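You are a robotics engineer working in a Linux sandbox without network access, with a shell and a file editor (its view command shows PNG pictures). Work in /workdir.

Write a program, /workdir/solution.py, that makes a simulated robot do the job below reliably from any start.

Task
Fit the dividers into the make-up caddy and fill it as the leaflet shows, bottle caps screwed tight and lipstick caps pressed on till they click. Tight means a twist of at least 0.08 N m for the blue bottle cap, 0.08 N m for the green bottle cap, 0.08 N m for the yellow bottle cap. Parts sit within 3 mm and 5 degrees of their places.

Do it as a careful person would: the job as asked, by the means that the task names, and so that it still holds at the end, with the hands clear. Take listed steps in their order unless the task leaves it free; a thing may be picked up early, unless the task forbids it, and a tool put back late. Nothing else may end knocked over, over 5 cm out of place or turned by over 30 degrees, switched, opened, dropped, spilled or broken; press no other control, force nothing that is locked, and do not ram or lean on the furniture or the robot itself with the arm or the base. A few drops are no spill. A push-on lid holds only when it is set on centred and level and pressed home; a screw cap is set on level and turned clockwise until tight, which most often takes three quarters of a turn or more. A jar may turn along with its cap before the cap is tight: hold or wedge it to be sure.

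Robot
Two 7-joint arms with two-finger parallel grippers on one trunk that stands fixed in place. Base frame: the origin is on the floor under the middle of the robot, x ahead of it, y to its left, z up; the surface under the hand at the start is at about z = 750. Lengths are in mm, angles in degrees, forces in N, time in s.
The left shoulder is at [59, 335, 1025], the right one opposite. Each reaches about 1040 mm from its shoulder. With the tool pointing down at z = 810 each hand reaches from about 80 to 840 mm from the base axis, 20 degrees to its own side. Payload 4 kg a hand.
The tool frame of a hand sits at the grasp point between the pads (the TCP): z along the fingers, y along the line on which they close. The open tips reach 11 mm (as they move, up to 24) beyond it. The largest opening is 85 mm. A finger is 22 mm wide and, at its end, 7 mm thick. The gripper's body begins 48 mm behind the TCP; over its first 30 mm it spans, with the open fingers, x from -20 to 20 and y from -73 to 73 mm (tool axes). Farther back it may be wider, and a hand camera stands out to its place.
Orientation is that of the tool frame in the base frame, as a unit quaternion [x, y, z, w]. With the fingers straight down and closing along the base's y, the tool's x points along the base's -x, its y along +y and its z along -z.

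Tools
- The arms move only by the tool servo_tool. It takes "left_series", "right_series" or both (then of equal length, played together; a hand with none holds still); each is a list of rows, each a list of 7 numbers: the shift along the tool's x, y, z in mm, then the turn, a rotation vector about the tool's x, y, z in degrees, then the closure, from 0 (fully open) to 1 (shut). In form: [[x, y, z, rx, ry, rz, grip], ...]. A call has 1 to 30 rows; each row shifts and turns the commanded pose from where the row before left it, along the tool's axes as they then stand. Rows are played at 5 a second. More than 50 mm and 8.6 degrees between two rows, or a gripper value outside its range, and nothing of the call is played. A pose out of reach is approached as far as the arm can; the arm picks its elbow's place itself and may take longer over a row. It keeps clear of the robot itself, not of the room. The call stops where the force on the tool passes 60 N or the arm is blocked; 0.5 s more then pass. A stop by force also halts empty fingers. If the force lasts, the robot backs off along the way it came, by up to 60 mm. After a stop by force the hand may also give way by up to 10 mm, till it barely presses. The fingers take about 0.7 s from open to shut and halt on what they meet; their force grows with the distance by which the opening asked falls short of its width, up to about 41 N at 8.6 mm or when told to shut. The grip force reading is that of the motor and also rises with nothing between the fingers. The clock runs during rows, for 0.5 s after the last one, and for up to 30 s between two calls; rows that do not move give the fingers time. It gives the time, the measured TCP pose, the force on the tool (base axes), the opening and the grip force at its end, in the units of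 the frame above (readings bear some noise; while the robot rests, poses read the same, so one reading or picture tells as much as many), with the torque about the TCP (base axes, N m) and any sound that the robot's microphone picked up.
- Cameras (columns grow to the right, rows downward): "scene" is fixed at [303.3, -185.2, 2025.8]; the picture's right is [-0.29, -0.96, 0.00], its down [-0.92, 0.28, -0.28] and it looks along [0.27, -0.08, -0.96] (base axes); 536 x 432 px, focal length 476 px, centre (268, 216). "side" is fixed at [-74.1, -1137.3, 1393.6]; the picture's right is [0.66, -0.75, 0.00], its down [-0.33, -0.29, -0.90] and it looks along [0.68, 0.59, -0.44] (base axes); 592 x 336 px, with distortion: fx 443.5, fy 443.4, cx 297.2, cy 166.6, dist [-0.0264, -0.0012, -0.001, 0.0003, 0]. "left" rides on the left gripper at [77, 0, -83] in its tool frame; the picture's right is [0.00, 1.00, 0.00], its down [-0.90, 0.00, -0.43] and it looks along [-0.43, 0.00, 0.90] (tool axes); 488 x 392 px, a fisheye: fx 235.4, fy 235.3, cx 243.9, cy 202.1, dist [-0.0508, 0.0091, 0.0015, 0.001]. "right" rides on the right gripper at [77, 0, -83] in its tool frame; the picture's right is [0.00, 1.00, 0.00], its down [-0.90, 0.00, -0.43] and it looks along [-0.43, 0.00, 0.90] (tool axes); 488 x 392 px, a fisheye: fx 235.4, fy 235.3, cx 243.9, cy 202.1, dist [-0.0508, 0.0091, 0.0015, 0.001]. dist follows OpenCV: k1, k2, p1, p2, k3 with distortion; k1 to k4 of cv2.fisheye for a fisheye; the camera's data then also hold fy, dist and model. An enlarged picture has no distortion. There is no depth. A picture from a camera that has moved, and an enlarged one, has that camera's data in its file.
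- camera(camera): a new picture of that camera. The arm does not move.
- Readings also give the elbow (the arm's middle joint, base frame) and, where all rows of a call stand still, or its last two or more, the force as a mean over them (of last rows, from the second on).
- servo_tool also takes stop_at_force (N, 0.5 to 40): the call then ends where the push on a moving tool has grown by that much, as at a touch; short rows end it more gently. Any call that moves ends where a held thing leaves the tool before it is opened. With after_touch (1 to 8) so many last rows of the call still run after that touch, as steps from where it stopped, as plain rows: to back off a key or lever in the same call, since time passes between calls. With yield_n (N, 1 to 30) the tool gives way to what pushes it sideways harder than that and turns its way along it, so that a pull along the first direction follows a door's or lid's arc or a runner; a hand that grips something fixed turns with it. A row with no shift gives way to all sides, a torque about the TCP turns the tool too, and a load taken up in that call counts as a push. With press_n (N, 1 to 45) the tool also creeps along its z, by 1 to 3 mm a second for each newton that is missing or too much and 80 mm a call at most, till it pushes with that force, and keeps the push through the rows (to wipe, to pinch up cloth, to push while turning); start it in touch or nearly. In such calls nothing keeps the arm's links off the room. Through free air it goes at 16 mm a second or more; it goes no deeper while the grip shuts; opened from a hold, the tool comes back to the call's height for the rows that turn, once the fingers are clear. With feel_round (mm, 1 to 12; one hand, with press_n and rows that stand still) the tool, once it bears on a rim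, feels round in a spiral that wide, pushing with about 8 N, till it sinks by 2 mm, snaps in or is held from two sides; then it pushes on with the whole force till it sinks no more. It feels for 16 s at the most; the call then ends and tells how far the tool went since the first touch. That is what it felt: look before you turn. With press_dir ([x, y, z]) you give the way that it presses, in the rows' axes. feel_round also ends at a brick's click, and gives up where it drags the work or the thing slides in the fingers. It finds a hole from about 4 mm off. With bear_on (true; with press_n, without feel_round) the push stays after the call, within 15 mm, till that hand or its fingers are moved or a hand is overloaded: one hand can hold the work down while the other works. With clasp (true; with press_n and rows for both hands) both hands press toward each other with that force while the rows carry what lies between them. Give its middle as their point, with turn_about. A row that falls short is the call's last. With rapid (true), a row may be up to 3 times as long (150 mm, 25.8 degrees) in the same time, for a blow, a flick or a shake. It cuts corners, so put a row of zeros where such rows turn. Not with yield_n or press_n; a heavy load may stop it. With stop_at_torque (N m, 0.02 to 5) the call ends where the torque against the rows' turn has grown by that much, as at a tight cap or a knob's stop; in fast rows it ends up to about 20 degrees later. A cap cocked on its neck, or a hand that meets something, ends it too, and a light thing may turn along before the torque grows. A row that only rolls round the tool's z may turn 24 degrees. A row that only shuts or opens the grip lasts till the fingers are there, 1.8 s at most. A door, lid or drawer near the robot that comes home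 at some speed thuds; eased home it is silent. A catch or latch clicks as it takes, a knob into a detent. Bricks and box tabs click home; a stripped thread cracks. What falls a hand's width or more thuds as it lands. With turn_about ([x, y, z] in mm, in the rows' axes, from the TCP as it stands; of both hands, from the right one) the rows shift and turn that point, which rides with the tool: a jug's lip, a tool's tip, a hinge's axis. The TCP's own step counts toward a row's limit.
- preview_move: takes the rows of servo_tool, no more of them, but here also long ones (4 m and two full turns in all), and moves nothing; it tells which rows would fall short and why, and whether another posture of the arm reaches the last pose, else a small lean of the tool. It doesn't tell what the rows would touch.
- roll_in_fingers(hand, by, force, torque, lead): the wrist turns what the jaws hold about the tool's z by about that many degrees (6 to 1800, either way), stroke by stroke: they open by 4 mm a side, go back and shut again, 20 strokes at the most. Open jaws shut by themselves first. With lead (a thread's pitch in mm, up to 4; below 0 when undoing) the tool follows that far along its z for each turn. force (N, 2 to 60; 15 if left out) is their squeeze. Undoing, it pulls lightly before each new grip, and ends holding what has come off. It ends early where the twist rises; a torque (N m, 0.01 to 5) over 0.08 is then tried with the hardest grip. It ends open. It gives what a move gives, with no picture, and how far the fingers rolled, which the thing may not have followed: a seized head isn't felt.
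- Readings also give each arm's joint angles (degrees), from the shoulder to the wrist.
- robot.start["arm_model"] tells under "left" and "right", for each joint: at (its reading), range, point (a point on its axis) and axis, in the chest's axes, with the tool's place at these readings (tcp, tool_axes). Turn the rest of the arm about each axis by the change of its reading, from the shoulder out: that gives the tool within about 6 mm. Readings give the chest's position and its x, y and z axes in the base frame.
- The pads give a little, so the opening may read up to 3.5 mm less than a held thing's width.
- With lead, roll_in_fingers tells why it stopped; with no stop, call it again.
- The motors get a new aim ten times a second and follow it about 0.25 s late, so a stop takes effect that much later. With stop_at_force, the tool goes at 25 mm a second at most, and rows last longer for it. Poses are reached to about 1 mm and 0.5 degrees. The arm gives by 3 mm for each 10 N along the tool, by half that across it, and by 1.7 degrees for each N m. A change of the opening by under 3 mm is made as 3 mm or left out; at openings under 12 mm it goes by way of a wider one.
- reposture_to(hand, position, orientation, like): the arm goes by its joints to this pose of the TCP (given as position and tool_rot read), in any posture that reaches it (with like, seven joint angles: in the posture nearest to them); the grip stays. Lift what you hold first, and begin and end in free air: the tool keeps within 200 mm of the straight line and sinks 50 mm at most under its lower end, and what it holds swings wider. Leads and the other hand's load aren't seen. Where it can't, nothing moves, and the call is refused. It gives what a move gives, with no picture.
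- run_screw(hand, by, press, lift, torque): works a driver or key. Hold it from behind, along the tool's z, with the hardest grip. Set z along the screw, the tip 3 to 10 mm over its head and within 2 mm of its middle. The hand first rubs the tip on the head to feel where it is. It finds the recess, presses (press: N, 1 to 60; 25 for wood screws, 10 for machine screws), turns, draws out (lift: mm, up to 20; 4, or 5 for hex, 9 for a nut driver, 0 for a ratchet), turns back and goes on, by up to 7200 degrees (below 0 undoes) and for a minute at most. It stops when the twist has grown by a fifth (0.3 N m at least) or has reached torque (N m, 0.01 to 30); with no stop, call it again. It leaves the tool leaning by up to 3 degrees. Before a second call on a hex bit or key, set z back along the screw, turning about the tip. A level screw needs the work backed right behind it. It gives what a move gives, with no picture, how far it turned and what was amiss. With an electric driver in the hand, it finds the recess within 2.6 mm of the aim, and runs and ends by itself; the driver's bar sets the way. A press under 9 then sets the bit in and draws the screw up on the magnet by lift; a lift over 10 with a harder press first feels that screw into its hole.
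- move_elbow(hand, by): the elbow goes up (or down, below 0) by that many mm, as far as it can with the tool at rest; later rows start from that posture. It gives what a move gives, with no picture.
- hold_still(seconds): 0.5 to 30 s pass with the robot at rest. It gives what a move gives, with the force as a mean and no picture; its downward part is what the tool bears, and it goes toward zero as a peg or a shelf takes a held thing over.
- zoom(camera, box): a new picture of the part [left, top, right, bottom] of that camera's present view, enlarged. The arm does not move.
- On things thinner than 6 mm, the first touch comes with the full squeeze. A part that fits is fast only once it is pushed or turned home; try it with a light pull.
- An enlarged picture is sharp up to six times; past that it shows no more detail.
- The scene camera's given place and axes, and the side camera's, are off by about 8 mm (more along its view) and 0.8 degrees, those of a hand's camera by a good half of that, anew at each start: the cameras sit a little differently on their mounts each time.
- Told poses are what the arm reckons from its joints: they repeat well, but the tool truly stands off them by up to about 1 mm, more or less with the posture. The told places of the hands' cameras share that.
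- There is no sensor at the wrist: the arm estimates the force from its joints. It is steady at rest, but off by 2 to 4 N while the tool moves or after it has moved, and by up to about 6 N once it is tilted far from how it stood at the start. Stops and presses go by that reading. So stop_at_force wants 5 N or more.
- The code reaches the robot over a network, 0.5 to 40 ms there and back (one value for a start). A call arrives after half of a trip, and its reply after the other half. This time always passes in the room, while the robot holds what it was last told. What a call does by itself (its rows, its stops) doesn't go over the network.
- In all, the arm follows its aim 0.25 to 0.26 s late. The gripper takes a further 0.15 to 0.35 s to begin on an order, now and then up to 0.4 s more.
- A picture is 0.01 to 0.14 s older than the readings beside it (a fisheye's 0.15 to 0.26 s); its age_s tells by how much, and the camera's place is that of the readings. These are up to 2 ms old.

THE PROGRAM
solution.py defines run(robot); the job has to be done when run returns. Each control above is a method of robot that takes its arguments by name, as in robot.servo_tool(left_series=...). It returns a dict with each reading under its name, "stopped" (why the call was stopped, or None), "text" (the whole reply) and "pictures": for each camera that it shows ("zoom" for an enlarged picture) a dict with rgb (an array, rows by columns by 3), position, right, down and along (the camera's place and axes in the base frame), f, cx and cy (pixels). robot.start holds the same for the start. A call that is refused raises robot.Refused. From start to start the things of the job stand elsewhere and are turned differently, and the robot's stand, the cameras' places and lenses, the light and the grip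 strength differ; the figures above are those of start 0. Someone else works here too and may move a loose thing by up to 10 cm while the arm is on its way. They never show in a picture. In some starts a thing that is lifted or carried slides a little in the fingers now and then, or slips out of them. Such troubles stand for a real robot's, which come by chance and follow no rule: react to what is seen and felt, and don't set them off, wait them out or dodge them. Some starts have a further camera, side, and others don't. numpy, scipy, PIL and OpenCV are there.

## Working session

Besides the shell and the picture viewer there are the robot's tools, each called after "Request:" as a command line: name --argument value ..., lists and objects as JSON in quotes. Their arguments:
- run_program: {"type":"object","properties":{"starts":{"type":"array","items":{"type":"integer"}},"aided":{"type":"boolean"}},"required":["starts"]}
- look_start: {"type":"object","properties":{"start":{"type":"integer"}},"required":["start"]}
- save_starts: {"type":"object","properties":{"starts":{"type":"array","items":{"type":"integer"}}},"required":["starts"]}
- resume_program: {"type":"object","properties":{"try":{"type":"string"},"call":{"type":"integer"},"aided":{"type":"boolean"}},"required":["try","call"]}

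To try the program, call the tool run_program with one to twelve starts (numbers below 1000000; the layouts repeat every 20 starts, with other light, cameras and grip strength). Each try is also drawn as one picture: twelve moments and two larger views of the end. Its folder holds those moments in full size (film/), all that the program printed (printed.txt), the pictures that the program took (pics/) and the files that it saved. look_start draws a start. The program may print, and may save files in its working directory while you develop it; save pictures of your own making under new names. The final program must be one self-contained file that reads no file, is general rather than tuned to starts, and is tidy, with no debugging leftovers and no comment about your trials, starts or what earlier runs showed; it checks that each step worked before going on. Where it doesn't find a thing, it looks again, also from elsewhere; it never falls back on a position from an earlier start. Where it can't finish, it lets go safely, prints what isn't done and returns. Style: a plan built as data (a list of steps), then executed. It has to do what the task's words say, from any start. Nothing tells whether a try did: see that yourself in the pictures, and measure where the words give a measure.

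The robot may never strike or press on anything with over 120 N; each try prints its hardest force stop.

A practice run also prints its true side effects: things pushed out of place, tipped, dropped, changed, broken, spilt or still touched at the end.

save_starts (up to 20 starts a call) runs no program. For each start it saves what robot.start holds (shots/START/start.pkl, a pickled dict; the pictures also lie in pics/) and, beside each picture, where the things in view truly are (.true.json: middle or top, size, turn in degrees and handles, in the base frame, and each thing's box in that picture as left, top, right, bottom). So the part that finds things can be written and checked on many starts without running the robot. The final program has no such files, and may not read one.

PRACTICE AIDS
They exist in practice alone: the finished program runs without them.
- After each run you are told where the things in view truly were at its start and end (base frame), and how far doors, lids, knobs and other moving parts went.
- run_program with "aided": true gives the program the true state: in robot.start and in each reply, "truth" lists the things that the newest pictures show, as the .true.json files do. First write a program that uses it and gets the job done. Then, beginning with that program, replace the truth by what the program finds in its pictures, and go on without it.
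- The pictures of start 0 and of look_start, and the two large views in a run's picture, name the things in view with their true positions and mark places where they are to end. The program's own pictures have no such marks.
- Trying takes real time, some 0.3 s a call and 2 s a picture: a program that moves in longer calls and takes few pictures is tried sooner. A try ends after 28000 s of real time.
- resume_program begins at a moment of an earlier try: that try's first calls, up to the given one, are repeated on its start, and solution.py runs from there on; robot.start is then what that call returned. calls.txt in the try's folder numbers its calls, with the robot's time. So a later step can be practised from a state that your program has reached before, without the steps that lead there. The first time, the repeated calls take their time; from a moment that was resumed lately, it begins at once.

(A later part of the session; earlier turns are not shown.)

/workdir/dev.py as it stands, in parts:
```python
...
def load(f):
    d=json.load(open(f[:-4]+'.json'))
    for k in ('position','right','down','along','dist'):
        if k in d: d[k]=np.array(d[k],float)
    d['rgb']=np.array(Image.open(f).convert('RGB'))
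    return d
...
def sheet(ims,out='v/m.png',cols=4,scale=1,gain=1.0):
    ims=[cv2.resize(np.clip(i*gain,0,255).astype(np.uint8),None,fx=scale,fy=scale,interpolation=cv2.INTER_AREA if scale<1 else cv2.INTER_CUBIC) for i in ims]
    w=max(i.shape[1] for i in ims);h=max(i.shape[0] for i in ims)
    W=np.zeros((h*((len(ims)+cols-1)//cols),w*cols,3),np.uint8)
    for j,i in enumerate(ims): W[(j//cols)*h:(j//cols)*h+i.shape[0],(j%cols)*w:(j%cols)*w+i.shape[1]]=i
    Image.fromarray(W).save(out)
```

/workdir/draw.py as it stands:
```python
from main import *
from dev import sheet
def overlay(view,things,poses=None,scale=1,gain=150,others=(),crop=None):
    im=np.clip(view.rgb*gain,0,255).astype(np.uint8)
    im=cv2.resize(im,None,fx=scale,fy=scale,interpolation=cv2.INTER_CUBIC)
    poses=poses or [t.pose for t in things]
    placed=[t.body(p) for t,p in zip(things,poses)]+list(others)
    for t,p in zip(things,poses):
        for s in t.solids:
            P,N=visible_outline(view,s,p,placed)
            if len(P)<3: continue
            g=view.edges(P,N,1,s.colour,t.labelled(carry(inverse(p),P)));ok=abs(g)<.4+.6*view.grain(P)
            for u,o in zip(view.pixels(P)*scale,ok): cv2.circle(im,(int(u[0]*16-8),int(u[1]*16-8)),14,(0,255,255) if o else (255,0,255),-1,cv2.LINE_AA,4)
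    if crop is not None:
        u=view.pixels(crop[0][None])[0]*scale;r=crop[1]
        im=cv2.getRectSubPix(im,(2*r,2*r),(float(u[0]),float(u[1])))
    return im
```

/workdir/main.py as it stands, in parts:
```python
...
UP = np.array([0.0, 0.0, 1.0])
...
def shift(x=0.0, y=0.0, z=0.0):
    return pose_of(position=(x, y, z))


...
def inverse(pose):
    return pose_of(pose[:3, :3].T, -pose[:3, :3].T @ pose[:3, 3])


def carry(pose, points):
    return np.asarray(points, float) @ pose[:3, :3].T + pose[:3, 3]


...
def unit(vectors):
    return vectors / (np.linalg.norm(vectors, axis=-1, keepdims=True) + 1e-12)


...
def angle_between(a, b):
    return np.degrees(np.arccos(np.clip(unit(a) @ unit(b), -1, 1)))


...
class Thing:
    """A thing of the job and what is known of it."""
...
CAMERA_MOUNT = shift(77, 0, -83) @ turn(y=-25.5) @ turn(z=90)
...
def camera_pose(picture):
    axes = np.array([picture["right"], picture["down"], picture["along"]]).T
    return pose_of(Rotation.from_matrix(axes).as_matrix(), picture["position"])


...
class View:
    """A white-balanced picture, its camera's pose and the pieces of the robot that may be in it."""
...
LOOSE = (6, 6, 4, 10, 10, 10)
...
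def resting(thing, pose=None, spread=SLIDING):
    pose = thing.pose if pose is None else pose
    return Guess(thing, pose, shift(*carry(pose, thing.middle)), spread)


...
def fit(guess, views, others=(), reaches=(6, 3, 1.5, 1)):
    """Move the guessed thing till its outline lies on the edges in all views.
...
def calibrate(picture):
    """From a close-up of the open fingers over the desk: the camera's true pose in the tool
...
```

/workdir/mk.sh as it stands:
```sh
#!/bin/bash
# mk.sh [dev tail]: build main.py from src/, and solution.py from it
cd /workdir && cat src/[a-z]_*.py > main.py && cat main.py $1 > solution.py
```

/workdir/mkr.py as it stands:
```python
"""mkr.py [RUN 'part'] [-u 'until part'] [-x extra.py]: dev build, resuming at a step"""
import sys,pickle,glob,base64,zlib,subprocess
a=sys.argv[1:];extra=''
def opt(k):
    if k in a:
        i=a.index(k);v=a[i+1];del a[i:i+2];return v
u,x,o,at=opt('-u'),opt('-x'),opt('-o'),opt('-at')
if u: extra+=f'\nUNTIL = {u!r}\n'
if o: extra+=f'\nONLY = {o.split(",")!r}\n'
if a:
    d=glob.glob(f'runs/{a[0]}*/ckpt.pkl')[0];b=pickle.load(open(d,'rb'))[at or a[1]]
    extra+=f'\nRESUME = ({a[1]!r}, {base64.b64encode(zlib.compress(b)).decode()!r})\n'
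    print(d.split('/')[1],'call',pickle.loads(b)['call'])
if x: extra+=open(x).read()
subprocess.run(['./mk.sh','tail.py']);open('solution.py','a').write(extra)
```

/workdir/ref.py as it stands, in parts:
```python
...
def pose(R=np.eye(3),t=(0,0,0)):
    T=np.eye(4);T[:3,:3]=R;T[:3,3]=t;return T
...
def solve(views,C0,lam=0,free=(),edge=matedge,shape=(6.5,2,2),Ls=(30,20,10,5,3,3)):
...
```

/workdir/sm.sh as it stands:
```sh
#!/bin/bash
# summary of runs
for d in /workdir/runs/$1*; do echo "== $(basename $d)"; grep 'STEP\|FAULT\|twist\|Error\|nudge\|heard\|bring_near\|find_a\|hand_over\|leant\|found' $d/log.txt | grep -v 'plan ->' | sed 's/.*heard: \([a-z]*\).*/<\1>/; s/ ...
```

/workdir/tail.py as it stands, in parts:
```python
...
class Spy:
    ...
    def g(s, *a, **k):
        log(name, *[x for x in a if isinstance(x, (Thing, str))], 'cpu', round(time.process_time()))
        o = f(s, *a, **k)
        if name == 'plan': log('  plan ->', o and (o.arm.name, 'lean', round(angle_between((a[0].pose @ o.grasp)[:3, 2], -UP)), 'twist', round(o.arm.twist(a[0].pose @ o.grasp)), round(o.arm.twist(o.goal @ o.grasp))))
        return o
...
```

```bash
cd /workdir; ./sm.sh 034 | cut -c1-1500; grep -n "FAULT" -B8 runs/034_start23/log.txt | cut -c1-200 | head -30; python3 mkr.py && python3 -m py_compile solution.py
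```

```text
== 034_start23
[1253] redL cap bring_near <snap> [1314] redL [1320] orangeL cap <snap> [1347] orangeL [1353] purpleL cap [1359] FAULT purpleL cap is not where it was find_again {0 0.69 [ 677.8 -279.9  769.9] tilt 4.68 | [678, -278, 773], 0} find_all [1411] found 1 wood full rack score 0.43 at [690.5 223.8 775.9] tilt 0.41 true None {2 0.7 [ 678.  -280.4  769.6] tilt 7.04 | [678, -278, 773], 0} {3 0.65 [ 677.7 -276.1  772.5] tilt 10.14 | [678, -278, 773], 0} [1422] purpleL cap+ <snap> [1459] purpleL [1465] all parts 
142-[1354]    r 10  t 1962.5 [ 598.1 -178.7  873.7] F [ 2.6 -0.2  0.9] Mz -0.16 w 31.3 0.0 j7 -46.1 E [ 287. -232. 1365.]  
143-[1356] fit 50 purple lipstick cap views 1 score 0.92 moved [-0.3  0.6 -0. ] [0. 0. 3.] at [ 632.5 -198.8  773.5] err [-1.5  0.2  0.5] yaw  tilt 0.0 0
144-[1356] marks 5 purple lipstick cap [0.18, 0.007] tilt 0.0 true 0
145-[1356] plan purple lipstick cap cpu 13
146-[1356]   plan -> ('right', 'lean', 0, 'twist', -15, -54)
147-[1356] take purple lipstick cap cpu 13
148-[1357]    r 10  t 1966.4 [ 632.2 -199.1  826.2] F [ 1.6 -1.  -0.1] Mz -0.01 w 31.3 0.1 j7 -17.6 E [ 375. -278. 1299.]  
149-[1359] fit 51 purple lipstick cap views 1 score 0.0 moved [-0. -0.  0.] [0. 0. 0.] at [ 632.5 -198.8  773.5] err [-45.5  79.2   0.5] yaw  tilt 0.0 0
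150:[1359] FAULT the purple lipstick cap is not where it was
```

Request:
run_program --starts '[40,41,43,45,46,48,57]' --aided true

```text
start 40: the program ran to its end; ended at 1263 s after 859 calls; force stops 0; side effects: none; picture: runs/035_start40/film.png
truly, at the start (base frame, mm): cream make-up caddy middle [613.0, -8.0, 775.0], turned 97.0 degrees; long pink divider middle [756.0, 247.0, 780.0], turned -93.0 degrees; short pink divider middle [754.0, 199.0, 780.0], turned -93.0 degrees; short pink divider middle [752.0, 151.0, 780.0], turned -93.0 degrees; red lipstick middle [545.0, 282.0, 791.0], turned -18.0 degrees; orange lipstick middle [620.0, 112.0, 791.0], turned -112.0 degrees; purple lipstick middle [780.0, -51.0, 791.0], turned -65.0 degrees; blue lotion bottle middle [786.0, -302.0, 792.0], turned 108.0 degrees; green lotion bottle middle [547.0, -312.0, 792.0], turned -108.0 degrees; yellow lotion bottle middle [694.0, -87.0, 792.0], turned -90.0 degrees; red lipstick cap middle [693.0, -371.0, 773.0], turned 135.0 degrees; orange lipstick cap middle [647.0, -211.0, 773.0], turned -115.0 degrees; purple lipstick cap middle [559.0, -380.0, 773.0], turned 82.0 degrees; blue bottle cap middle [709.0, -155.0, 766.0], turned -21.0 degrees; green bottle cap middle [584.0, 189.0, 766.0], turned -168.0 degrees; yellow bottle cap middle [753.0, -211.0, 766.0], turned 115.0 degrees
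truly, at the end (base frame, mm): cream make-up caddy middle [366.0, 2.0, 769.0], turned 90.0 degrees; long pink divider middle [372.0, 2.0, 776.0], turned 180.0 degrees; short pink divider middle [367.0, 23.0, 776.0], turned 90.0 degrees; short pink divider middle [366.0, -21.0, 776.0], turned 90.0 degrees; red lipstick middle [388.0, -44.0, 793.0], turned -49.0 degrees; orange lipstick middle [389.0, 3.0, 793.0], turned -95.0 degrees; purple lipstick middle [387.0, 47.0, 793.0], turned -54.0 degrees; blue lotion bottle middle [350.0, -43.0, 794.0], turned -180.0 degrees; green lotion bottle middle [349.0, 3.0, 794.0], turned 0.0 degrees; yellow lotion bottle middle [350.0, 46.0, 794.0], turned 0.0 degrees; red lipstick cap middle [388.0, -44.0, 818.0], turned 62.0 degrees; orange lipstick cap middle [389.0, 3.0, 818.0], turned -147.0 degrees; purple lipstick cap middle [387.0, 47.0, 818.0], turned 41.0 degrees; blue bottle cap middle [350.0, -43.0, 830.0], turned 108.0 degrees; green bottle cap middle [349.0, 3.0, 830.0], turned -130.0 degrees; yellow bottle cap middle [350.0, 46.0, 830.0], turned -109.0 degrees
The caddy is filled.

start 41: the program ran to its end; ended at 1371 s after 906 calls; force stops 0; side effects: none; picture: runs/035_start41/film.png
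truly, at the start (base frame, mm): cream make-up caddy middle [598.0, 24.0, 775.0], turned -89.0 degrees; long pink divider middle [689.0, 318.0, 780.0], turned -89.0 degrees; short pink divider middle [690.0, 270.0, 780.0], turned -89.0 degrees; short pink divider middle [690.0, 222.0, 780.0], turned -89.0 degrees; red lipstick middle [576.0, 224.0, 791.0], turned -169.0 degrees; orange lipstick middle [750.0, 357.0, 791.0], turned -142.0 degrees; purple lipstick middle [751.0, 128.0, 791.0], turned 20.0 degrees; blue lotion bottle middle [759.0, -125.0, 792.0], turned -16.0 degrees; green lotion bottle middle [503.0, -114.0, 792.0], turned -119.0 degrees; yellow lotion bottle middle [549.0, -228.0, 792.0], turned -123.0 degrees; red lipstick cap middle [661.0, -184.0, 773.0], turned -22.0 degrees; orange lipstick cap middle [762.0, -183.0, 773.0], turned 29.0 degrees; purple lipstick cap middle [672.0, 37.0, 773.0], turned 1.0 degrees; blue bottle cap middle [508.0, -25.0, 766.0], turned 76.0 degrees; green bottle cap middle [497.0, 33.0, 766.0], turned 44.0 degrees; yellow bottle cap middle [691.0, 122.0, 766.0], turned -76.0 degrees
truly, at the end (base frame, mm): cream make-up caddy middle [365.0, 0.0, 769.0], turned -93.0 degrees; long pink divider middle [359.0, 1.0, 776.0], turned 177.0 degrees; short pink divider middle [366.0, 23.0, 776.0], turned -93.0 degrees; short pink divider middle [363.0, -21.0, 776.0], turned -93.0 degrees; red lipstick middle [345.0, 45.0, 793.0], turned -56.0 degrees; orange lipstick middle [341.0, 2.0, 793.0], turned -177.0 degrees; purple lipstick middle [340.0, -41.0, 793.0], turned 27.0 degrees; blue lotion bottle middle [385.0, 44.0, 794.0], turned 86.0 degrees; green lotion bottle middle [382.0, -1.0, 794.0], turned -3.0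 degrees; yellow lotion bottle middle [379.0, -46.0, 794.0], turned -4.0 degrees; red lipstick cap middle [345.0, 45.0, 818.0], turned 2.0 degrees; orange lipstick cap middle [341.0, 2.0, 818.0], turned -152.0 degrees; purple lipstick cap middle [340.0, -41.0, 818.0], turned 83.0 degrees; blue bottle cap middle [385.0, 44.0, 830.0], turned 105.0 degrees; green bottle cap middle [382.0, -1.0, 830.0], turned 72.0 degrees; yellow bottle cap middle [379.0, -46.0, 830.0], turned -51.0 degrees
The caddy is filled.

start 43: the program ran to its end; ended at 1193 s after 819 calls; force stops 0; side effects: none; picture: runs/035_start43/film.png
truly, at the start (base frame, mm): cream make-up caddy middle [606.0, -26.0, 775.0], turned -87.0 degrees; long pink divider middle [688.0, 271.0, 780.0], turned -87.0 degrees; short pink divider middle [690.0, 223.0, 780.0], turned -87.0 degrees; short pink divider middle [692.0, 176.0, 780.0], turned -87.0 degrees; red lipstick middle [613.0, 88.0, 791.0], turned 90.0 degrees; orange lipstick middle [761.0, 174.0, 791.0], turned -129.0 degrees; purple lipstick middle [511.0, 160.0, 791.0], turned -177.0 degrees; blue lotion bottle middle [693.0, 7.0, 792.0], turned 40.0 degrees; green lotion bottle middle [751.0, -4.0, 792.0], turned -179.0 degrees; yellow lotion bottle middle [509.0, -126.0, 792.0], turned -89.0 degrees; red lipstick cap middle [508.0, -57.0, 773.0], turned 111.0 degrees; orange lipstick cap middle [719.0, -332.0, 773.0], turned -152.0 degrees; purple lipstick cap middle [634.0, -198.0, 773.0], turned 174.0 degrees; blue bottle cap middle [558.0, -185.0, 766.0], turned -66.0 degrees; green bottle cap middle [568.0, 81.0, 766.0], turned -109.0 degrees; yellow bottle cap middle [487.0, -14.0, 766.0], turned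 -103.0 degrees
truly, at the end (base frame, mm): cream make-up caddy middle [366.0, -1.0, 769.0], turned -91.0 degrees; long pink divider middle [361.0, -1.0, 776.0], turned 179.0 degrees; short pink divider middle [366.0, -22.0, 776.0], turned -91.0 degrees; short pink divider middle [367.0, 22.0, 776.0], turned -91.0 degrees; red lipstick middle [346.0, 43.0, 793.0], turned -143.0 degrees; orange lipstick middle [346.0, 0.0, 793.0], turned -109.0 degrees; purple lipstick middle [344.0, -45.0, 793.0], turned -63.0 degrees; blue lotion bottle middle [384.0, 43.0, 794.0], turned -1.0 degrees; green lotion bottle middle [384.0, 0.0, 794.0], turned 89.0 degrees; yellow lotion bottle middle [384.0, -45.0, 794.0], turned -1.0 degrees; red lipstick cap middle [346.0, 43.0, 818.0], turned 83.0 degrees; orange lipstick cap middle [346.0, 0.0, 818.0], turned 159.0 degrees; purple lipstick cap middle [344.0, -45.0, 818.0], turned 59.0 degrees; blue bottle cap middle [384.0, 43.0, 830.0], turned 59.0 degrees; green bottle cap middle [384.0, 0.0, 830.0], turned -65.0 degrees; yellow bottle cap middle [384.0, -45.0, 830.0], turned -16.0 degrees
blue bottle cap: the blue bottle cap is not where it was
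The caddy is filled.

start 45: the program ran to its end; ended at 1330 s after 873 calls; force stops 0; side effects: none; picture: runs/035_start45/film.png
truly, at the start (base frame, mm): cream make-up caddy middle [635.0, -91.0, 775.0], turned 99.0 degrees; long pink divider middle [699.0, 153.0, 780.0], turned -89.0 degrees; short pink divider middle [700.0, 105.0, 780.0], turned -89.0 degrees; short pink divider middle [701.0, 57.0, 780.0], turned -89.0 degrees; red lipstick middle [604.0, -200.0, 791.0], turned -164.0 degrees; orange lipstick middle [528.0, 64.0, 791.0], turned 80.0 degrees; purple lipstick middle [533.0, 204.0, 791.0], turned -48.0 degrees; blue lotion bottle middle [626.0, -311.0, 792.0], turned -99.0 degrees; green lotion bottle middle [532.0, -426.0, 792.0], turned -137.0 degrees; yellow lotion bottle middle [758.0, -28.0, 792.0], turned -104.0 degrees; red lipstick cap middle [531.0, -488.0, 773.0], turned -102.0 degrees; orange lipstick cap middle [695.0, -252.0, 773.0], turned 122.0 degrees; purple lipstick cap middle [513.0, -183.0, 773.0], turned -129.0 degrees; blue bottle cap middle [530.0, -275.0, 766.0], turned -133.0 degrees; green bottle cap middle [682.0, -376.0, 766.0], turned -176.0 degrees; yellow bottle cap middle [511.0, -20.0, 766.0], turned -138.0 degrees
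truly, at the end (base frame, mm): cream make-up caddy middle [363.0, 6.0, 769.0], turned -95.0 degrees; long pink divider middle [358.0, 7.0, 776.0], turned 175.0 degrees; short pink divider middle [361.0, -15.0, 776.0], turned -95.0 degrees; short pink divider middle [365.0, 29.0, 776.0], turned -95.0 degrees; red lipstick middle [346.0, 53.0, 793.0], turned 166.0 degrees; orange lipstick middle [341.0, 8.0, 793.0], turned 45.0 degrees; purple lipstick middle [337.0, -36.0, 793.0], turned 57.0 degrees; blue lotion bottle middle [383.0, 49.0, 794.0], turned 85.0 degrees; green lotion bottle middle [380.0, 6.0, 794.0], turned -6.0 degrees; yellow lotion bottle middle [376.0, -39.0, 794.0], turned 84.0 degrees; red lipstick cap middle [346.0, 53.0, 818.0], turned -121.0 degrees; orange lipstick cap middle [341.0, 8.0, 818.0], turned 120.0 degrees; purple lipstick cap middle [337.0, -36.0, 818.0], turned -57.0 degrees; blue bottle cap middle [383.0, 49.0, 830.0], turned 30.0 degrees; green bottle cap middle [380.0, 6.0, 830.0], turned -78.0 degrees; yellow bottle cap middle [376.0, -39.0, 830.0], turned -36.0 degrees
orange lipstick cap: the orange lipstick cap is not where it was
The caddy is filled.

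start 46: the program ran to its end; ended at 1627 s after 1070 calls; force stops 0; side effects: none; picture: runs/035_start46/film.png
truly, at the start (base frame, mm): cream make-up caddy middle [666.0, -17.0, 775.0], turned -10.0 degrees; long pink divider middle [713.0, 382.0, 780.0], turned -92.0 degrees; short pink divider middle [712.0, 334.0, 780.0], turned -92.0 degrees; short pink divider middle [710.0, 286.0, 780.0], turned -92.0 degrees; red lipstick middle [641.0, 201.0, 791.0], turned 53.0 degrees; orange lipstick middle [492.0, 252.0, 791.0], turned 117.0 degrees; purple lipstick middle [538.0, 208.0, 791.0], turned 58.0 degrees; blue lotion bottle middle [495.0, -146.0, 792.0], turned -31.0 degrees; green lotion bottle middle [772.0, -81.0, 792.0], turned 101.0 degrees; yellow lotion bottle middle [542.0, -249.0, 792.0], turned -93.0 degrees; red lipstick cap middle [497.0, -6.0, 773.0], turned -98.0 degrees; orange lipstick cap middle [577.0, -135.0, 773.0], turned 111.0 degrees; purple lipstick cap middle [521.0, 109.0, 773.0], turned 58.0 degrees; blue bottle cap middle [702.0, -103.0, 766.0], turned -18.0 degrees; green bottle cap middle [774.0, 120.0, 766.0], turned 87.0 degrees; yellow bottle cap middle [521.0, -67.0, 766.0], turned 90.0 degrees
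truly, at the end (base frame, mm): cream make-up caddy middle [364.0, 1.0, 769.0], turned 89.0 degrees; long pink divider middle [369.0, 1.0, 776.0], turned 179.0 degrees; short pink divider middle [364.0, 22.0, 776.0], turned 89.0 degrees; short pink divider middle [364.0, -22.0, 776.0], turned 89.0 degrees; red lipstick middle [386.0, -43.0, 793.0], turned 69.0 degrees; orange lipstick middle [386.0, 0.0, 793.0], turned 126.0 degrees; purple lipstick middle [387.0, 44.0, 793.0], turned 69.0 degrees; blue lotion bottle middle [346.0, -43.0, 794.0], turned -1.0 degrees; green lotion bottle middle [348.0, 1.0, 794.0], turned -90.0 degrees; yellow lotion bottle middle [348.0, 44.0, 794.0], turned 89.0 degrees; red lipstick cap middle [386.0, -43.0, 818.0], turned 31.0 degrees; orange lipstick cap middle [386.0, 0.0, 818.0], turned 139.0 degrees; purple lipstick cap middle [387.0, 44.0, 818.0], turned -161.0 degrees; blue bottle cap middle [346.0, -43.0, 830.0], turned 135.0 degrees; green bottle cap middle [348.0, 1.0, 830.0], turned 174.0 degrees; yellow bottle cap middle [348.0, 44.0, 830.0], turned 131.0 degrees
long divider: the pink long divider has slipped from the fingers
first short divider: the pink short divider has slipped from the fingers
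green bottle: the green bottle has slipped from the fingers
purple lipstick cap: the purple lipstick cap is not where it was
The caddy is filled.

start 48: the program ran to its end; ended at 1228 s after 824 calls; force stops 0; side effects: none; picture: runs/035_start48/film.png
truly, at the start (base frame, mm): cream make-up caddy middle [566.0, -127.0, 775.0], turned 106.0 degrees; long pink divider middle [739.0, 242.0, 780.0], turned -87.0 degrees; short pink divider middle [742.0, 194.0, 780.0], turned -87.0 degrees; short pink divider middle [744.0, 146.0, 780.0], turned -87.0 degrees; red lipstick middle [570.0, 53.0, 791.0], turned -57.0 degrees; orange lipstick middle [816.0, 14.0, 791.0], turned 13.0 degrees; purple lipstick middle [543.0, 200.0, 791.0], turned 31.0 degrees; blue lotion bottle middle [706.0, -93.0, 792.0], turned -23.0 degrees; green lotion bottle middle [713.0, -249.0, 792.0], turned 18.0 degrees; yellow lotion bottle middle [802.0, -299.0, 792.0], turned -166.0 degrees; red lipstick cap middle [725.0, -309.0, 773.0], turned -18.0 degrees; orange lipstick cap middle [682.0, 102.0, 773.0], turned 150.0 degrees; purple lipstick cap middle [568.0, -393.0, 773.0], turned -57.0 degrees; blue bottle cap middle [730.0, 49.0, 766.0], turned 138.0 degrees; green bottle cap middle [833.0, -35.0, 766.0], turned 12.0 degrees; yellow bottle cap middle [717.0, -146.0, 766.0], turned 45.0 degrees
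truly, at the end (base frame, mm): cream make-up caddy middle [367.0, 1.0, 769.0], turned -90.0 degrees; long pink divider middle [362.0, 1.0, 776.0], turned 180.0 degrees; short pink divider middle [367.0, -21.0, 776.0], turned -90.0 degrees; short pink divider middle [367.0, 24.0, 776.0], turned -90.0 degrees; red lipstick middle [346.0, 47.0, 793.0], turned -84.0 degrees; orange lipstick middle [345.0, 1.0, 793.0], turned 123.0 degrees; purple lipstick middle [345.0, -43.0, 793.0], turned 155.0 degrees; blue lotion bottle middle [384.0, 46.0, 794.0], turned 89.0 degrees; green lotion bottle middle [383.0, 1.0, 794.0], turned 179.0 degrees; yellow lotion bottle middle [383.0, -43.0, 794.0], turned -1.0 degrees; red lipstick cap middle [346.0, 47.0, 818.0], turned -18.0 degrees; orange lipstick cap middle [345.0, 1.0, 818.0], turned 170.0 degrees; purple lipstick cap middle [345.0, -43.0, 818.0], turned -14.0 degrees; blue bottle cap middle [384.0, 46.0, 830.0], turned -91.0 degrees; green bottle cap middle [383.0, 1.0, 830.0], turned 131.0 degrees; yellow bottle cap middle [383.0, -43.0, 830.0], turned 120.0 degrees
The caddy is filled.

start 57: the simulator could not run this start; take another
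```

```bash
cd /workdir; ./sm.sh 035 | cut -c1-1300; cat runs/035_start40/printed.txt | head; ls runs/035_start40 runs/035_start57 2>&1 | head -30; head -20 tr.py; head -20 tro.py
```

```text
== 035_start40
[0] the cameras [8] the desk find_all [34] caddy [53] longD [85] first shortD [117] second shortD [150] blueB [182] greenB [208] yellowB [234] blueB cap ~.. ~0.18 ~.. ~0.32 ~0.19 ~0.16 [317] blueB+ nudge [341] greenB cap ~.. ~0.12 ~.. ~0.28 ~0.22 ~0.32 [427] greenB+ nudge [453] yellowB cap bring_near ~0.04 ~-0.1 ~.. ~0.12 ~0.18 ~0.29 ~0.32 [563] yellowB+ nudge [587] redL nudge nudge [653] orangeL [679] purpleL bring_near [724] redL cap <snap> [750] redL+ [756] orangeL cap <snap> [781] orangeL+ [787] purpleL cap <snap> [821] purpleL+ nudge [846] all parts 
== 035_start41
[0] the cameras [8] the desk find_all [34] caddy [53] longD [87] first shortD [116] second shortD [145] blueB bring_near [201] greenB [227] yellowB [253] blueB cap ~.. ~0.15 ~0.33 ~0.17 [342] blueB+ nudge [366] greenB cap ~.. ~-0.14 ~.. ~0.11 ~0.19 ~0.03 ~0.11 ~0.07 ~0.15 ~0.17 ~0.21 ~0.16 [502] greenB+ nudge [527] yellowB cap ~.. ~0.21 ~0.13 ~0.15 ~0.07 ~0.12 ~0.27 [631] yellowB+ nudge [657] redL [684] orangeL [722] purpleL [748] redL cap <snap> [775] redL+ [781] orangeL cap bring_near <snap> [835] orangeL+ [841] purpleL cap <snap> [870] purpleL+ nudge [893] all parts 
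== 035_start43
[0] the cameras [8] the desk find_all [34] caddy [53] longD [86] first shortD [115] second shortD [146] blueB [173] greenB bring_near [216] yellowB [244] blueB cap [251] FAULT blueB cap is not where it was find_again {0 0.96 [ 570.5 -250.5  766.8] tilt 2.1 | [570, -250, 766], 0} [263] blueB cap+ ~.. ~0.17 ~0.4 [348] blueB+ nudge [372] greenB cap ~.. ~0.18 ~0.1 ~0.32 ~0.34 [468] greenB+ nudge [492] yellowB cap ~.. ~0.33 ~0.35 [572] yellowB+ nudge [599] redL [626] orangeL [664] purpleL nudge [708] redL cap <snap> [736] redL+ [742] orangeL cap <snap> [769] orangeL+ [775] purpleL cap <snap> [800] purpleL+ [806] all parts 
== 035_start45
[0] the cameras [8] the desk find_all {0 0.41 [ 529.1 -489.5  773.8] tilt 12.79 | [531, -488, 773], 0} [34] caddy [54] longD [87] first shortD [120] second shortD [150] blueB [179] greenB [206] yellowB bring_near [247] blueB cap ~-0.12 ~.. ~0.28 ~0.14 ~0.26 [330] blueB+ nudge [355] greenB cap ~.. ~-0.12 ~.. ~0.21 ~0.17 ~0.3 [454] greenB+ nudge [479] yellowB cap ~.. ~0.11 ~0.06 ~0.18 ~0.31 ~0.32 [562] yellowB+ nudge [587] redL [615] orangeL [643] purpleL [679] redL cap <snap> [714] redL+ [720] orangeL cap [726] FAULT orangeL cap is not where it was find_again {1 0.7 [ 613.3 -197.2  774.9] tilt 7.75 | [615, -197, 773], 0} find_all [778] found 2 wood full rack score 0.43 at [700.  105.1 777.4] tilt 0.12 true None {3 0.73 [ 613.3 -197.2  775.1] tilt 6.72 | [615, -197, 773], 0} {4 0.69 [ 613.  -197.5  783.3] tilt 4.62 | [615, -197, 773], 0} [787] orangeL cap+ <snap> [823] orangeL+ [829] purpleL cap <snap> [854] purpleL+ [860] all parts 
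== 035_start46
[0] the cameras [8] the desk find_all [34] caddy [53] longD [66] FAULT pink longD has slipped from the fingers find_again {0 0.96 [713.6 381.9 779. ] tilt 0.21 | [714, 381, 780], 0} [78] longD+ [117] first shortD [127] FAULT pink shortD has slipped from the fingers find_again {1 0.93 [717.2 285.1 778.9] tilt 0.44 | [717, 285, 780], 0} [139] first shortD+ [195] second shortD [225] blueB [253] greenB bring_near <thud> [285] FAULT greenB has slipped from the fingers find_again {2 0.56 [ 363.4 -152.3  784.6] tilt 0.36 | [362, -153, 786], 0} find_all [337] found 3 wood full rack score 0.4 at [711.5 334.3 776.6] tilt 0.32 true None {4 0.54 [ 363.4 -152.7  784.8] tilt 1.28 | [362, -153, 786], 0} {5 0.6 [ 361.8 -152.5  784.9] tilt 0.35 | [362, -153, 786], 0} [346] greenB+ [383] yellowB [418] blueB cap ~0.15 ~0 ~-0.11 ~0.06 ~0.11 ~.. ~0.19 ~0.07 ~0.21 ~0.13 ~0.03 ~0.17 ~0.26 [529] blueB+ nudge [553] greenB cap bring_near ~.. ~0.2 ~0.1 ~0.19 ~0.24 [682] greenB++ nudge [706] yellowB cap ~.. ~0.23 ~0.24 ~0.2 [806] yellowB+ nudge nudge [848] redL [876] orangeL [903] purpleL [931] redL cap <snap> [957] redL+ [963] orangeL cap <snap> [990] orangeL+ [996] purpleL cap [1003] FAULT purpleL cap is not where it was find_again {6 0.71 [548.5  27.  772.1] tilt 5.01 | [548, 27, 773], 0} [1015] purpleL 
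== 035_start48
[0] the cameras [8] the desk find_all [34] caddy [54] longD [88] first shortD [121] second shortD [150] blueB [181] greenB [208] yellowB bring_near [250] blueB cap bring_near ~.. ~0.27 ~0.54 [346] blueB+ nudge [372] greenB cap bring_near ~.. ~0.34 ~0.47 [477] greenB+ nudge [501] yellowB cap ~.. ~0.36 ~0.38 [576] yellowB+ nudge [601] redL [628] orangeL bring_near [672] purpleL [702] redL cap <snap> [730] redL+ [736] orangeL cap <snap> [764] orangeL+ [770] purpleL cap <snap> [805] purpleL+ [811] all parts 
== 035_start57

The caddy is filled.
runs/035_start40:
calls.txt
ckpt.pkl
film
film.png
finds.pkl
fits.pkl
log.txt
marks.pkl
pics
printed.txt
solution.py

runs/035_start57:
pics
printed.txt
solution.py
import json,pickle,numpy as np
def truth(i):
    T={}
    for c in ['scene','left','right','side']:
        try: f=json.load(open(f'/workdir/shots/{i}/pics/000_{c}.true.json'))
        except FileNotFoundError: continue
        for t in f['things']:
            T[(t['name'],tuple(t['centre']))]=t
    return list(T.values())
import sys,glob,json,pickle
from draw import *
def loadv(f):
    d=json.load(open(f[:-4]+'.json'));d['rgb']=cv2.imread(f)[...,::-1].copy()
    return View(d,camera_pose(d),(200,200,200))
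ims=[]
for run in sys.argv[2:]:
    d=glob.glob(f'runs/{run}*')[0]
    ck=pickle.load(open(d+'/ckpt.pkl','rb'));m=pickle.loads(ck['caddy'])['mat']
    fs=[f for f in sorted(glob.glob(d+'/pics/0[0-4]*left.png'))]
    for f in (fs[0],fs[4]):
        v=loadv(f);print(run,carry(inverse(m['pose']),v.eye).round())
        X,Y=np.mgrid[350:-150:-1.25,700:300:-1.25]
        P=carry(m['pose'],np.dstack([X,Y,np.full(X.shape,float(sys.argv[1])-756)]))
        im=(v.sample(v.rgb,P)*230).clip(0,255).astype(np.uint8)[...,::-1].copy()
        for y in range(350,700,50): cv2.line(im,(int((700-y)/1.25),0),(int((700-y)/1.25),400),(0,0,255),1);cv2.putText(im,str(y),(int((700-y)/1.25),12),0,.35,(0,255,255))
        for x in range(-100,301,50): cv2.line(im,(0,int((350-x)/1.25)),(320,int((350-x)/1.25)),(0,0,255),1);cv2.putText(im,str(x),(0,int((350-x)/1.25)),0,.35,(0,255,255))
        ims.append(im)
cv2.imwrite('v/m.png',np.vstack([np.hstack(ims[0::2]),np.hstack(ims[1::2])]))grep: /workdir/runs/035_start57/log.txt: No such file or directory
```

View /workdir/runs/035_start46/film.png

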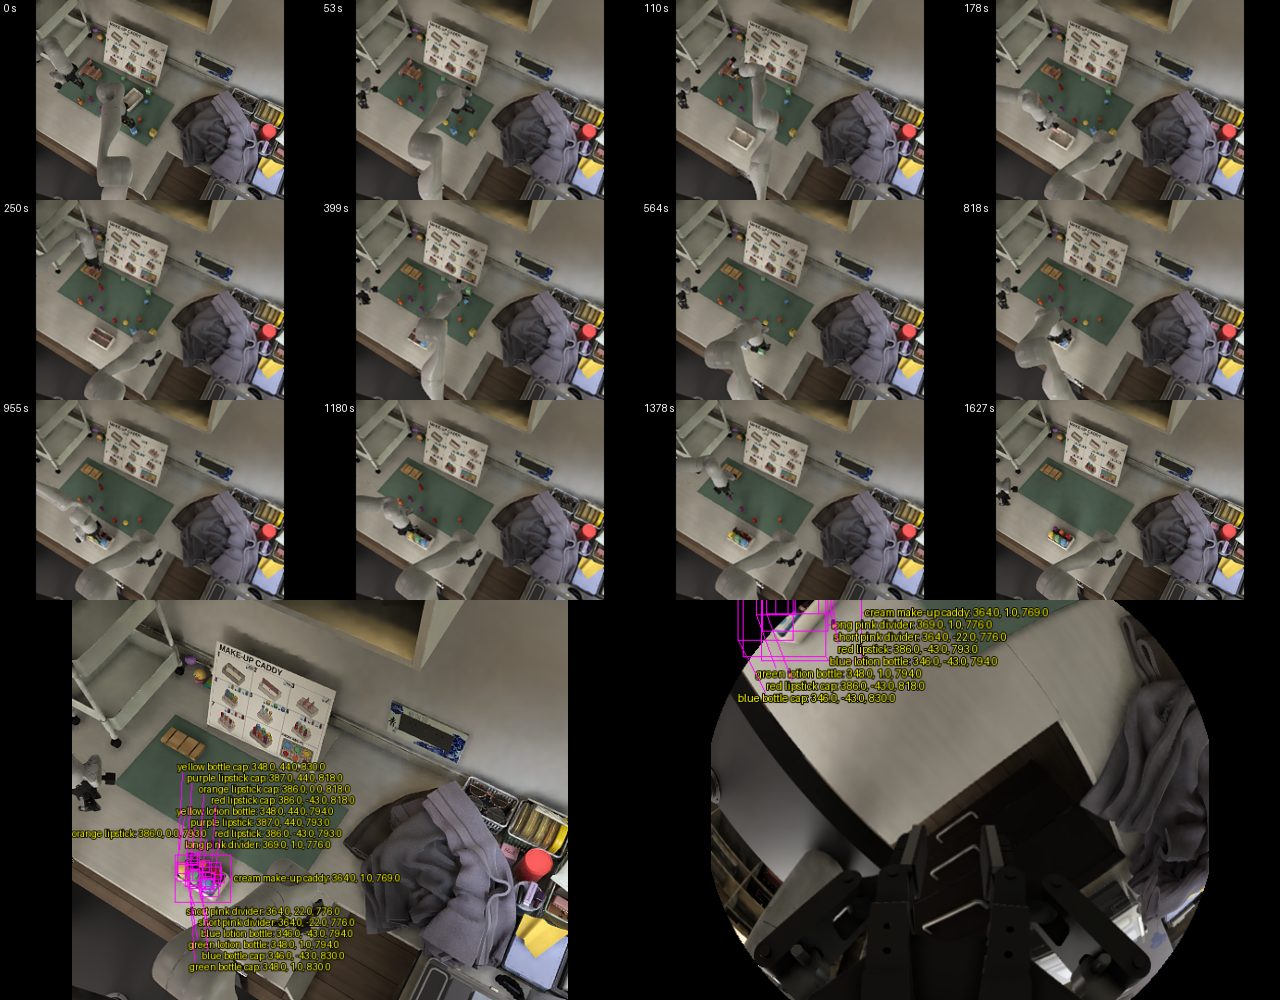

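```bash
cd /workdir; ls -ld --time-style=full-iso runs/034* runs/035*/ runs/035*/solution.py runs/035*/printed.txt | cut -c24-; ls runs/035_start57/pics | wc -l; ls -l --time-style=full-iso runs/035_start57/pics | tail -3; cat runs/035_start57/printed.txt; ls -d runs/*start17 runs/*start37; df -h /workdir | tail -1; du -sh runs
```

```text
t  4096 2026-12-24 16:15:48.756975912 +0000 runs/034_start23
t  4096 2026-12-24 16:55:39.272868557 +0000 runs/035_start40/
t    21 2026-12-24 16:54:53.872870595 +0000 runs/035_start40/printed.txt
t 95987 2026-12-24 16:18:06.015660697 +0000 runs/035_start40/solution.py
t  4096 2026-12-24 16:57:53.468862530 +0000 runs/035_start41/
t    21 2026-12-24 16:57:04.748864718 +0000 runs/035_start41/printed.txt
t 95987 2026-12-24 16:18:05.411409093 +0000 runs/035_start41/solution.py
t  4096 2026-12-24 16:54:04.312872821 +0000 runs/035_start43/
t    78 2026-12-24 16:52:41.732876530 +0000 runs/035_start43/printed.txt
t 95987 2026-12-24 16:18:00.653836708 +0000 runs/035_start43/solution.py
t  4096 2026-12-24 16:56:55.740865122 +0000 runs/035_start45/
t    86 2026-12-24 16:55:39.712868537 +0000 runs/035_start45/printed.txt
t 95987 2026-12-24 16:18:46.296959526 +0000 runs/035_start45/solution.py
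t  4096 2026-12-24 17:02:03.372851307 +0000 runs/035_start46/
t   284 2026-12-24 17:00:47.868854698 +0000 runs/035_start46/printed.txt
t 95987 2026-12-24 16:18:46.557903388 +0000 runs/035_start46/solution.py
t  4096 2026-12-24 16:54:08.136872649 +0000 runs/035_start48/
t    21 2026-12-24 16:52:39.452876632 +0000 runs/035_start48/printed.txt
t 95987 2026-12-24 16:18:40.666109700 +0000 runs/035_start48/solution.py
t  4096 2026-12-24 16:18:04.472969817 +0000 runs/035_start57/
t   118 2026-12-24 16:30:58.792935043 +0000 runs/035_start57/printed.txt
t 95987 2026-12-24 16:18:04.140252824 +0000 runs/035_start57/solution.py
288
-rw-r--r-- 1 agent agent 281257 1970-01-01 00:00:00.000000000 +0000 851_zoom.png
-rw-r--r-- 1 agent agent    201 1970-01-01 00:00:00.000000000 +0000 855_zoom.json
-rw-r--r-- 1 agent agent 284354 1970-01-01 00:00:00.000000000 +0000 855_zoom.png
green bottle cap: the green bottle cap is not where it was
green bottle cap: the green bottle cap is not where it was
runs/011_start17
/dev/vda        252G  8.4G   73G  11% /
6.8G	runsls: cannot access 'runs/*start37': No such file or directory
```

```bash
cd /workdir; ls runs/035_start57/pics/*.png | tail -14 | xargs -n1 basename | tr '\n' ' '; python3 - <<'EOF'
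import glob,cv2,numpy as np
from dev import sheet
fs=sorted(glob.glob('runs/035_start57/pics/*.png'))[-12:]
ims=[]
for f in fs:
    im=cv2.imread(f)[...,::-1].copy();im=cv2.resize(im,(300,300));cv2.putText(im,f.split('/')[-1],(4,16),0,.5,(255,255,0));ims.append(im)
sheet(ims,cols=4,gain=1.3)
EOF
```

```text
796_zoom.png 799_zoom.png 802_zoom.png 809_zoom.png 810_zoom.png 813_zoom.png 814_zoom.png 825_zoom.png 828_zoom.png 831_zoom.png 836_zoom.png 843_zoom.png 851_zoom.png 855_zoom.png 
```

View /workdir/v/m.png

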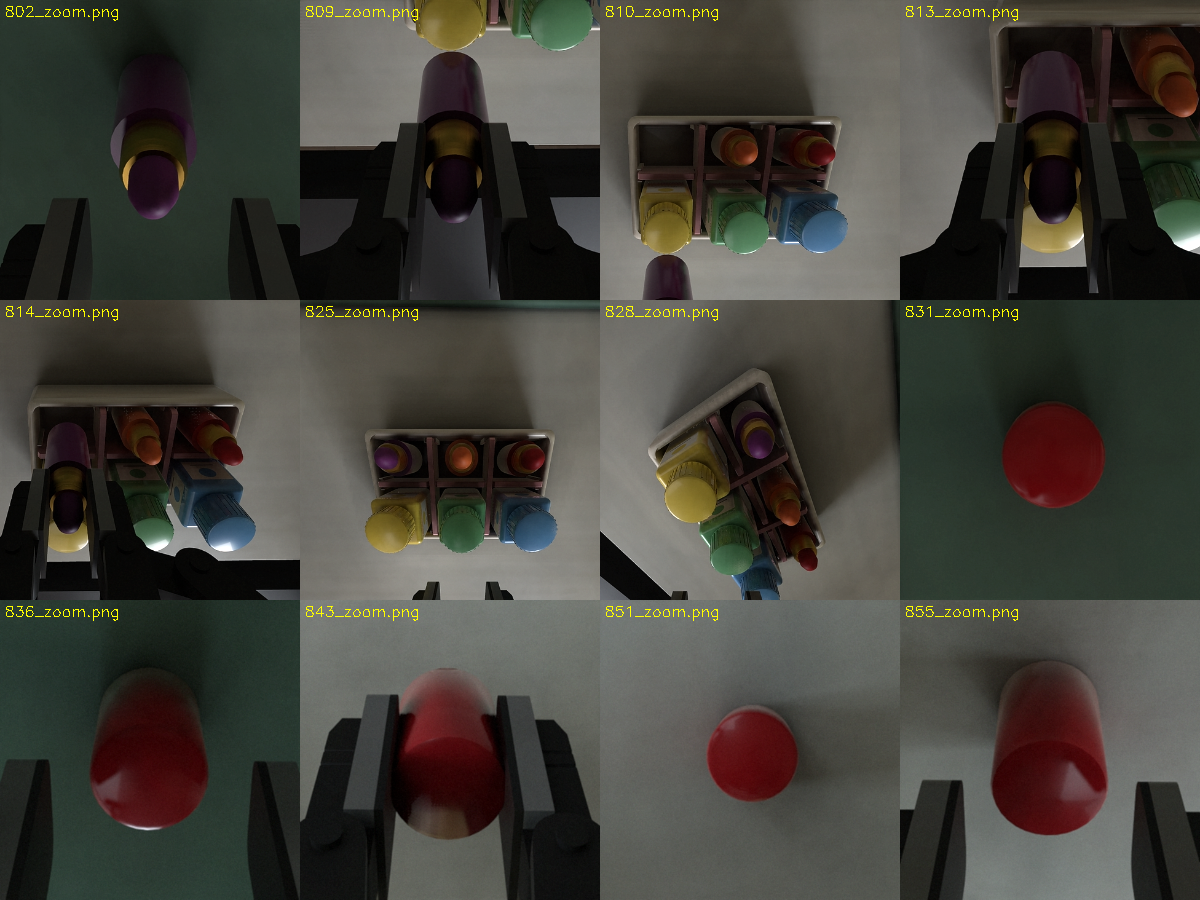

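```bash
cd /workdir; ls runs/035_start57/pics/*.png | xargs -n1 basename | sed 's/.png//; s/_zoom/z/; s/_left/L/; s/_right/R/' | tr '\n' ' '; free -g
```

```text
000L 000R 000_scene 000_side 005z 010z 014R 017R 022L 026L 030L 033L 038R 042R 047z 056z 066z 069z 076z 084z 085z 088z 089z 100z 103z 106z 110z 118z 119z 122z 123z 134z 138z 142z 148z 156z 157z 160z 161z 173z 176z 182z 189z 190z 194z 195z 204z 208z 211z 219z 220z 223z 224z 232z 236z 239z 246z 247z 251z 252z 260z 263z 267z 272z 281z 282z 285z 286z 390z 393z 397z 408z 411z 415z 418z 421z 424z 430L 433L 436L 439z 442z 446z 449z 453z 459L 462L 465L 468z 472z 475z 478z 482z 489z 490z 493z 494z 582z 585z 589z 601z 604z 607z 613z 620z 621z 624z 625z 693z 696z 701z 712z 715z 718z 721z 726z 730z 739z 748z 755z 756z 759z 760z 769z 772z 775z 783z 784z 787z 788z 796z 799z 802z 809z 810z 813z 814z 825z 828z 831z 836z 843z 851z 855z                total        used        free      shared  buff/cache   available
Mem:               3           0           3           0           0           3
Swap:              0           0           0
```

```bash
cd /workdir; cat > pp.py <<'EOF'
"""pp.py RUN n n n...: pictures of a run by call number"""
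import glob,cv2,sys
from dev import sheet
ims=[]
for n in sys.argv[2:]:
  for f in sorted(glob.glob(f'runs/{sys.argv[1]}*/pics/{int(n):03d}_*.png')):
    im=cv2.imread(f)[...,::-1].copy();im=cv2.resize(im,(300,int(300*im.shape[0]/im.shape[1])));cv2.putText(im,f.split('/')[-1],(4,16),0,.5,(255,255,0));ims.append(im)
sheet(ims,cols=4,gain=1.4)
EOF
python3 pp.py 035_start57 421 424 430 433 439 442 446 449 453 459 462 468 472 475 478 482
```

```text
(no output)
```

View /workdir/v/m.png

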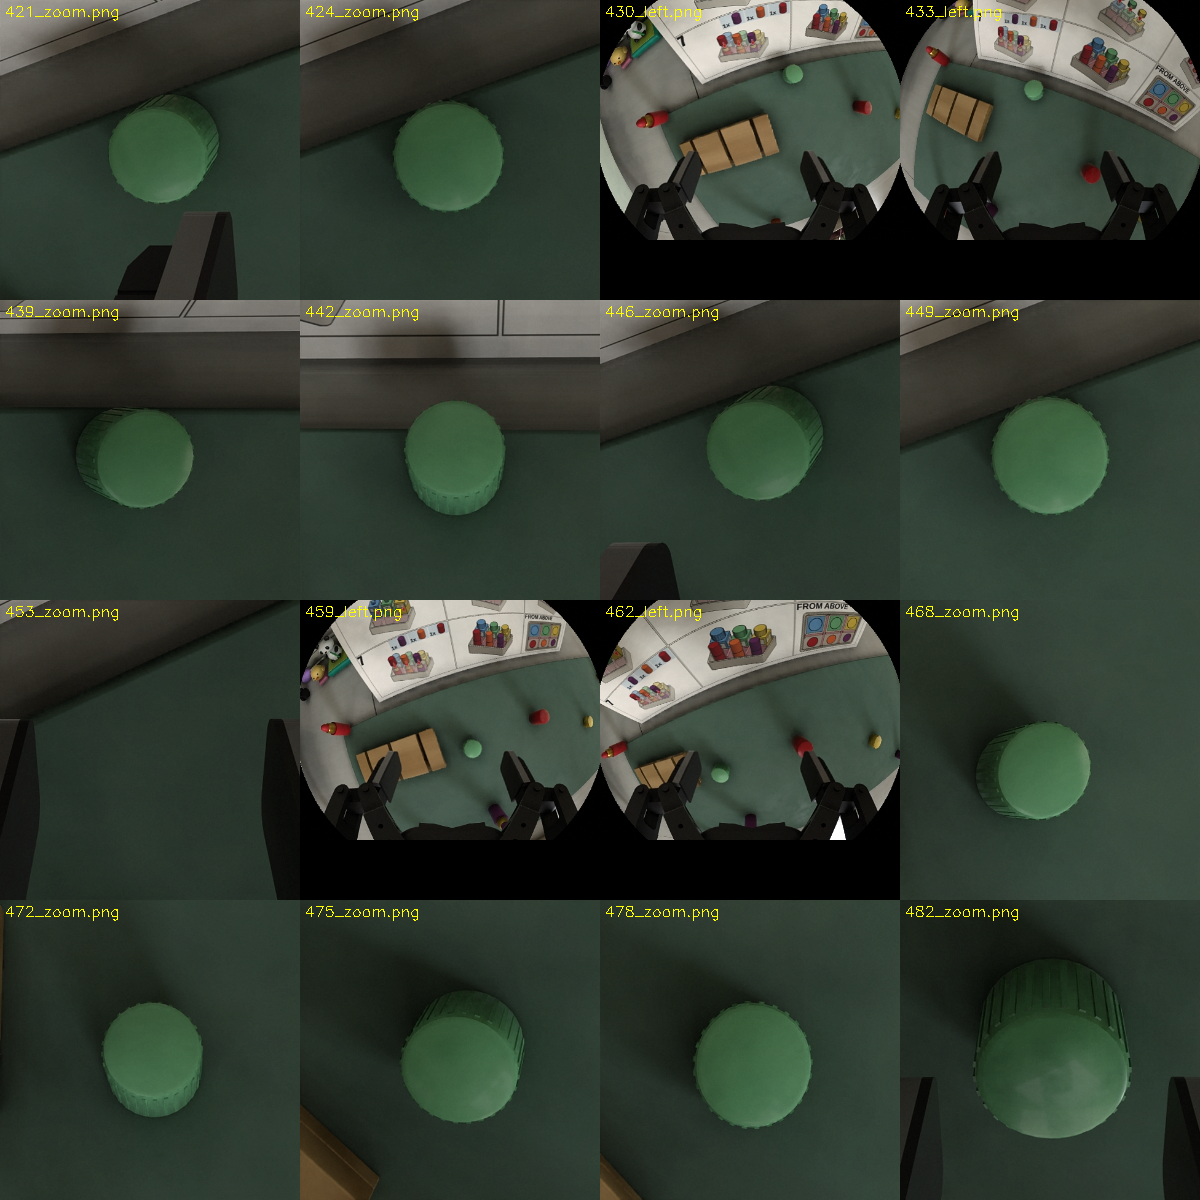

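```bash
cd /workdir; cat > t14.py <<'EOF'
from draw import *
import dev,glob
np.set_printoptions(precision=1,suppress=True)
D='runs/035_start57/pics/'
m,white=calibrate(dev.load(D+'005_zoom.png'));print(m.score,white)
def view(n):
    p=dev.load(glob.glob(D+f'{n:03d}_*.png')[0]);return View(p,camera_pose(p)@inverse(CAMERA_MOUNT)@m.pose,white)
V={n:view(n) for n in (415,418,421,424,439,442,446,449)}
A=np.zeros((3,3));b=np.zeros(3)
for v in list(V.values())[:4]:
    d=v.pose[:3,:3]@unit(np.array([(v.rgb.shape[1]/2-v.lens['cx'])/v.lens['f'],(v.rgb.shape[0]/2-v.lens['cy'])/v.lens['f'],1]));P=np.eye(3)-np.outer(d,d);A+=P;b+=P@v.eye
c=np.linalg.solve(A,b);print(c)
t=Thing('bottle cap','green');ims=[]
for ns in ((415,418,421),(439,442,446)):
    vs=[V[n] for n in ns];t.pose=shift(*c-t.middle)
    r=fit(resting(t,None,LOOSE),vs);r=fit(resting(t,r.pose,LOOSE),vs);print(r.score,carry(r.pose,t.middle),angle_between(r.pose[:3,2],UP))
    for z in (750,756):
        f=fit(resting(t,shift(*r.pose[:2,3],z)),vs);g=fit(resting(t,f.pose),[V[ns[2]+3]]);print(z,f.score,g.score)
    ims+=[overlay(v,[t],[r.pose],gain=250) for v in vs+[V[ns[2]+3]]]
sheet(ims,cols=4,scale=.65)
EOF
python3 t14.py
```

```text
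1.0 [88. 87. 82.]
[793.7  65.  781.4]
0.7352941176470589 [791.7  65.9 766.5] 0.22763409307414273
750 0.3037037037037037 0.34146341463414637
756 0.7111111111111111 0.5365853658536586
0.3357664233576642 [792.4  64.  775.4] 19.74991301307965
750 0.37681159420289856 0.5238095238095238
756 0.6788321167883211 0.8809523809523809
```

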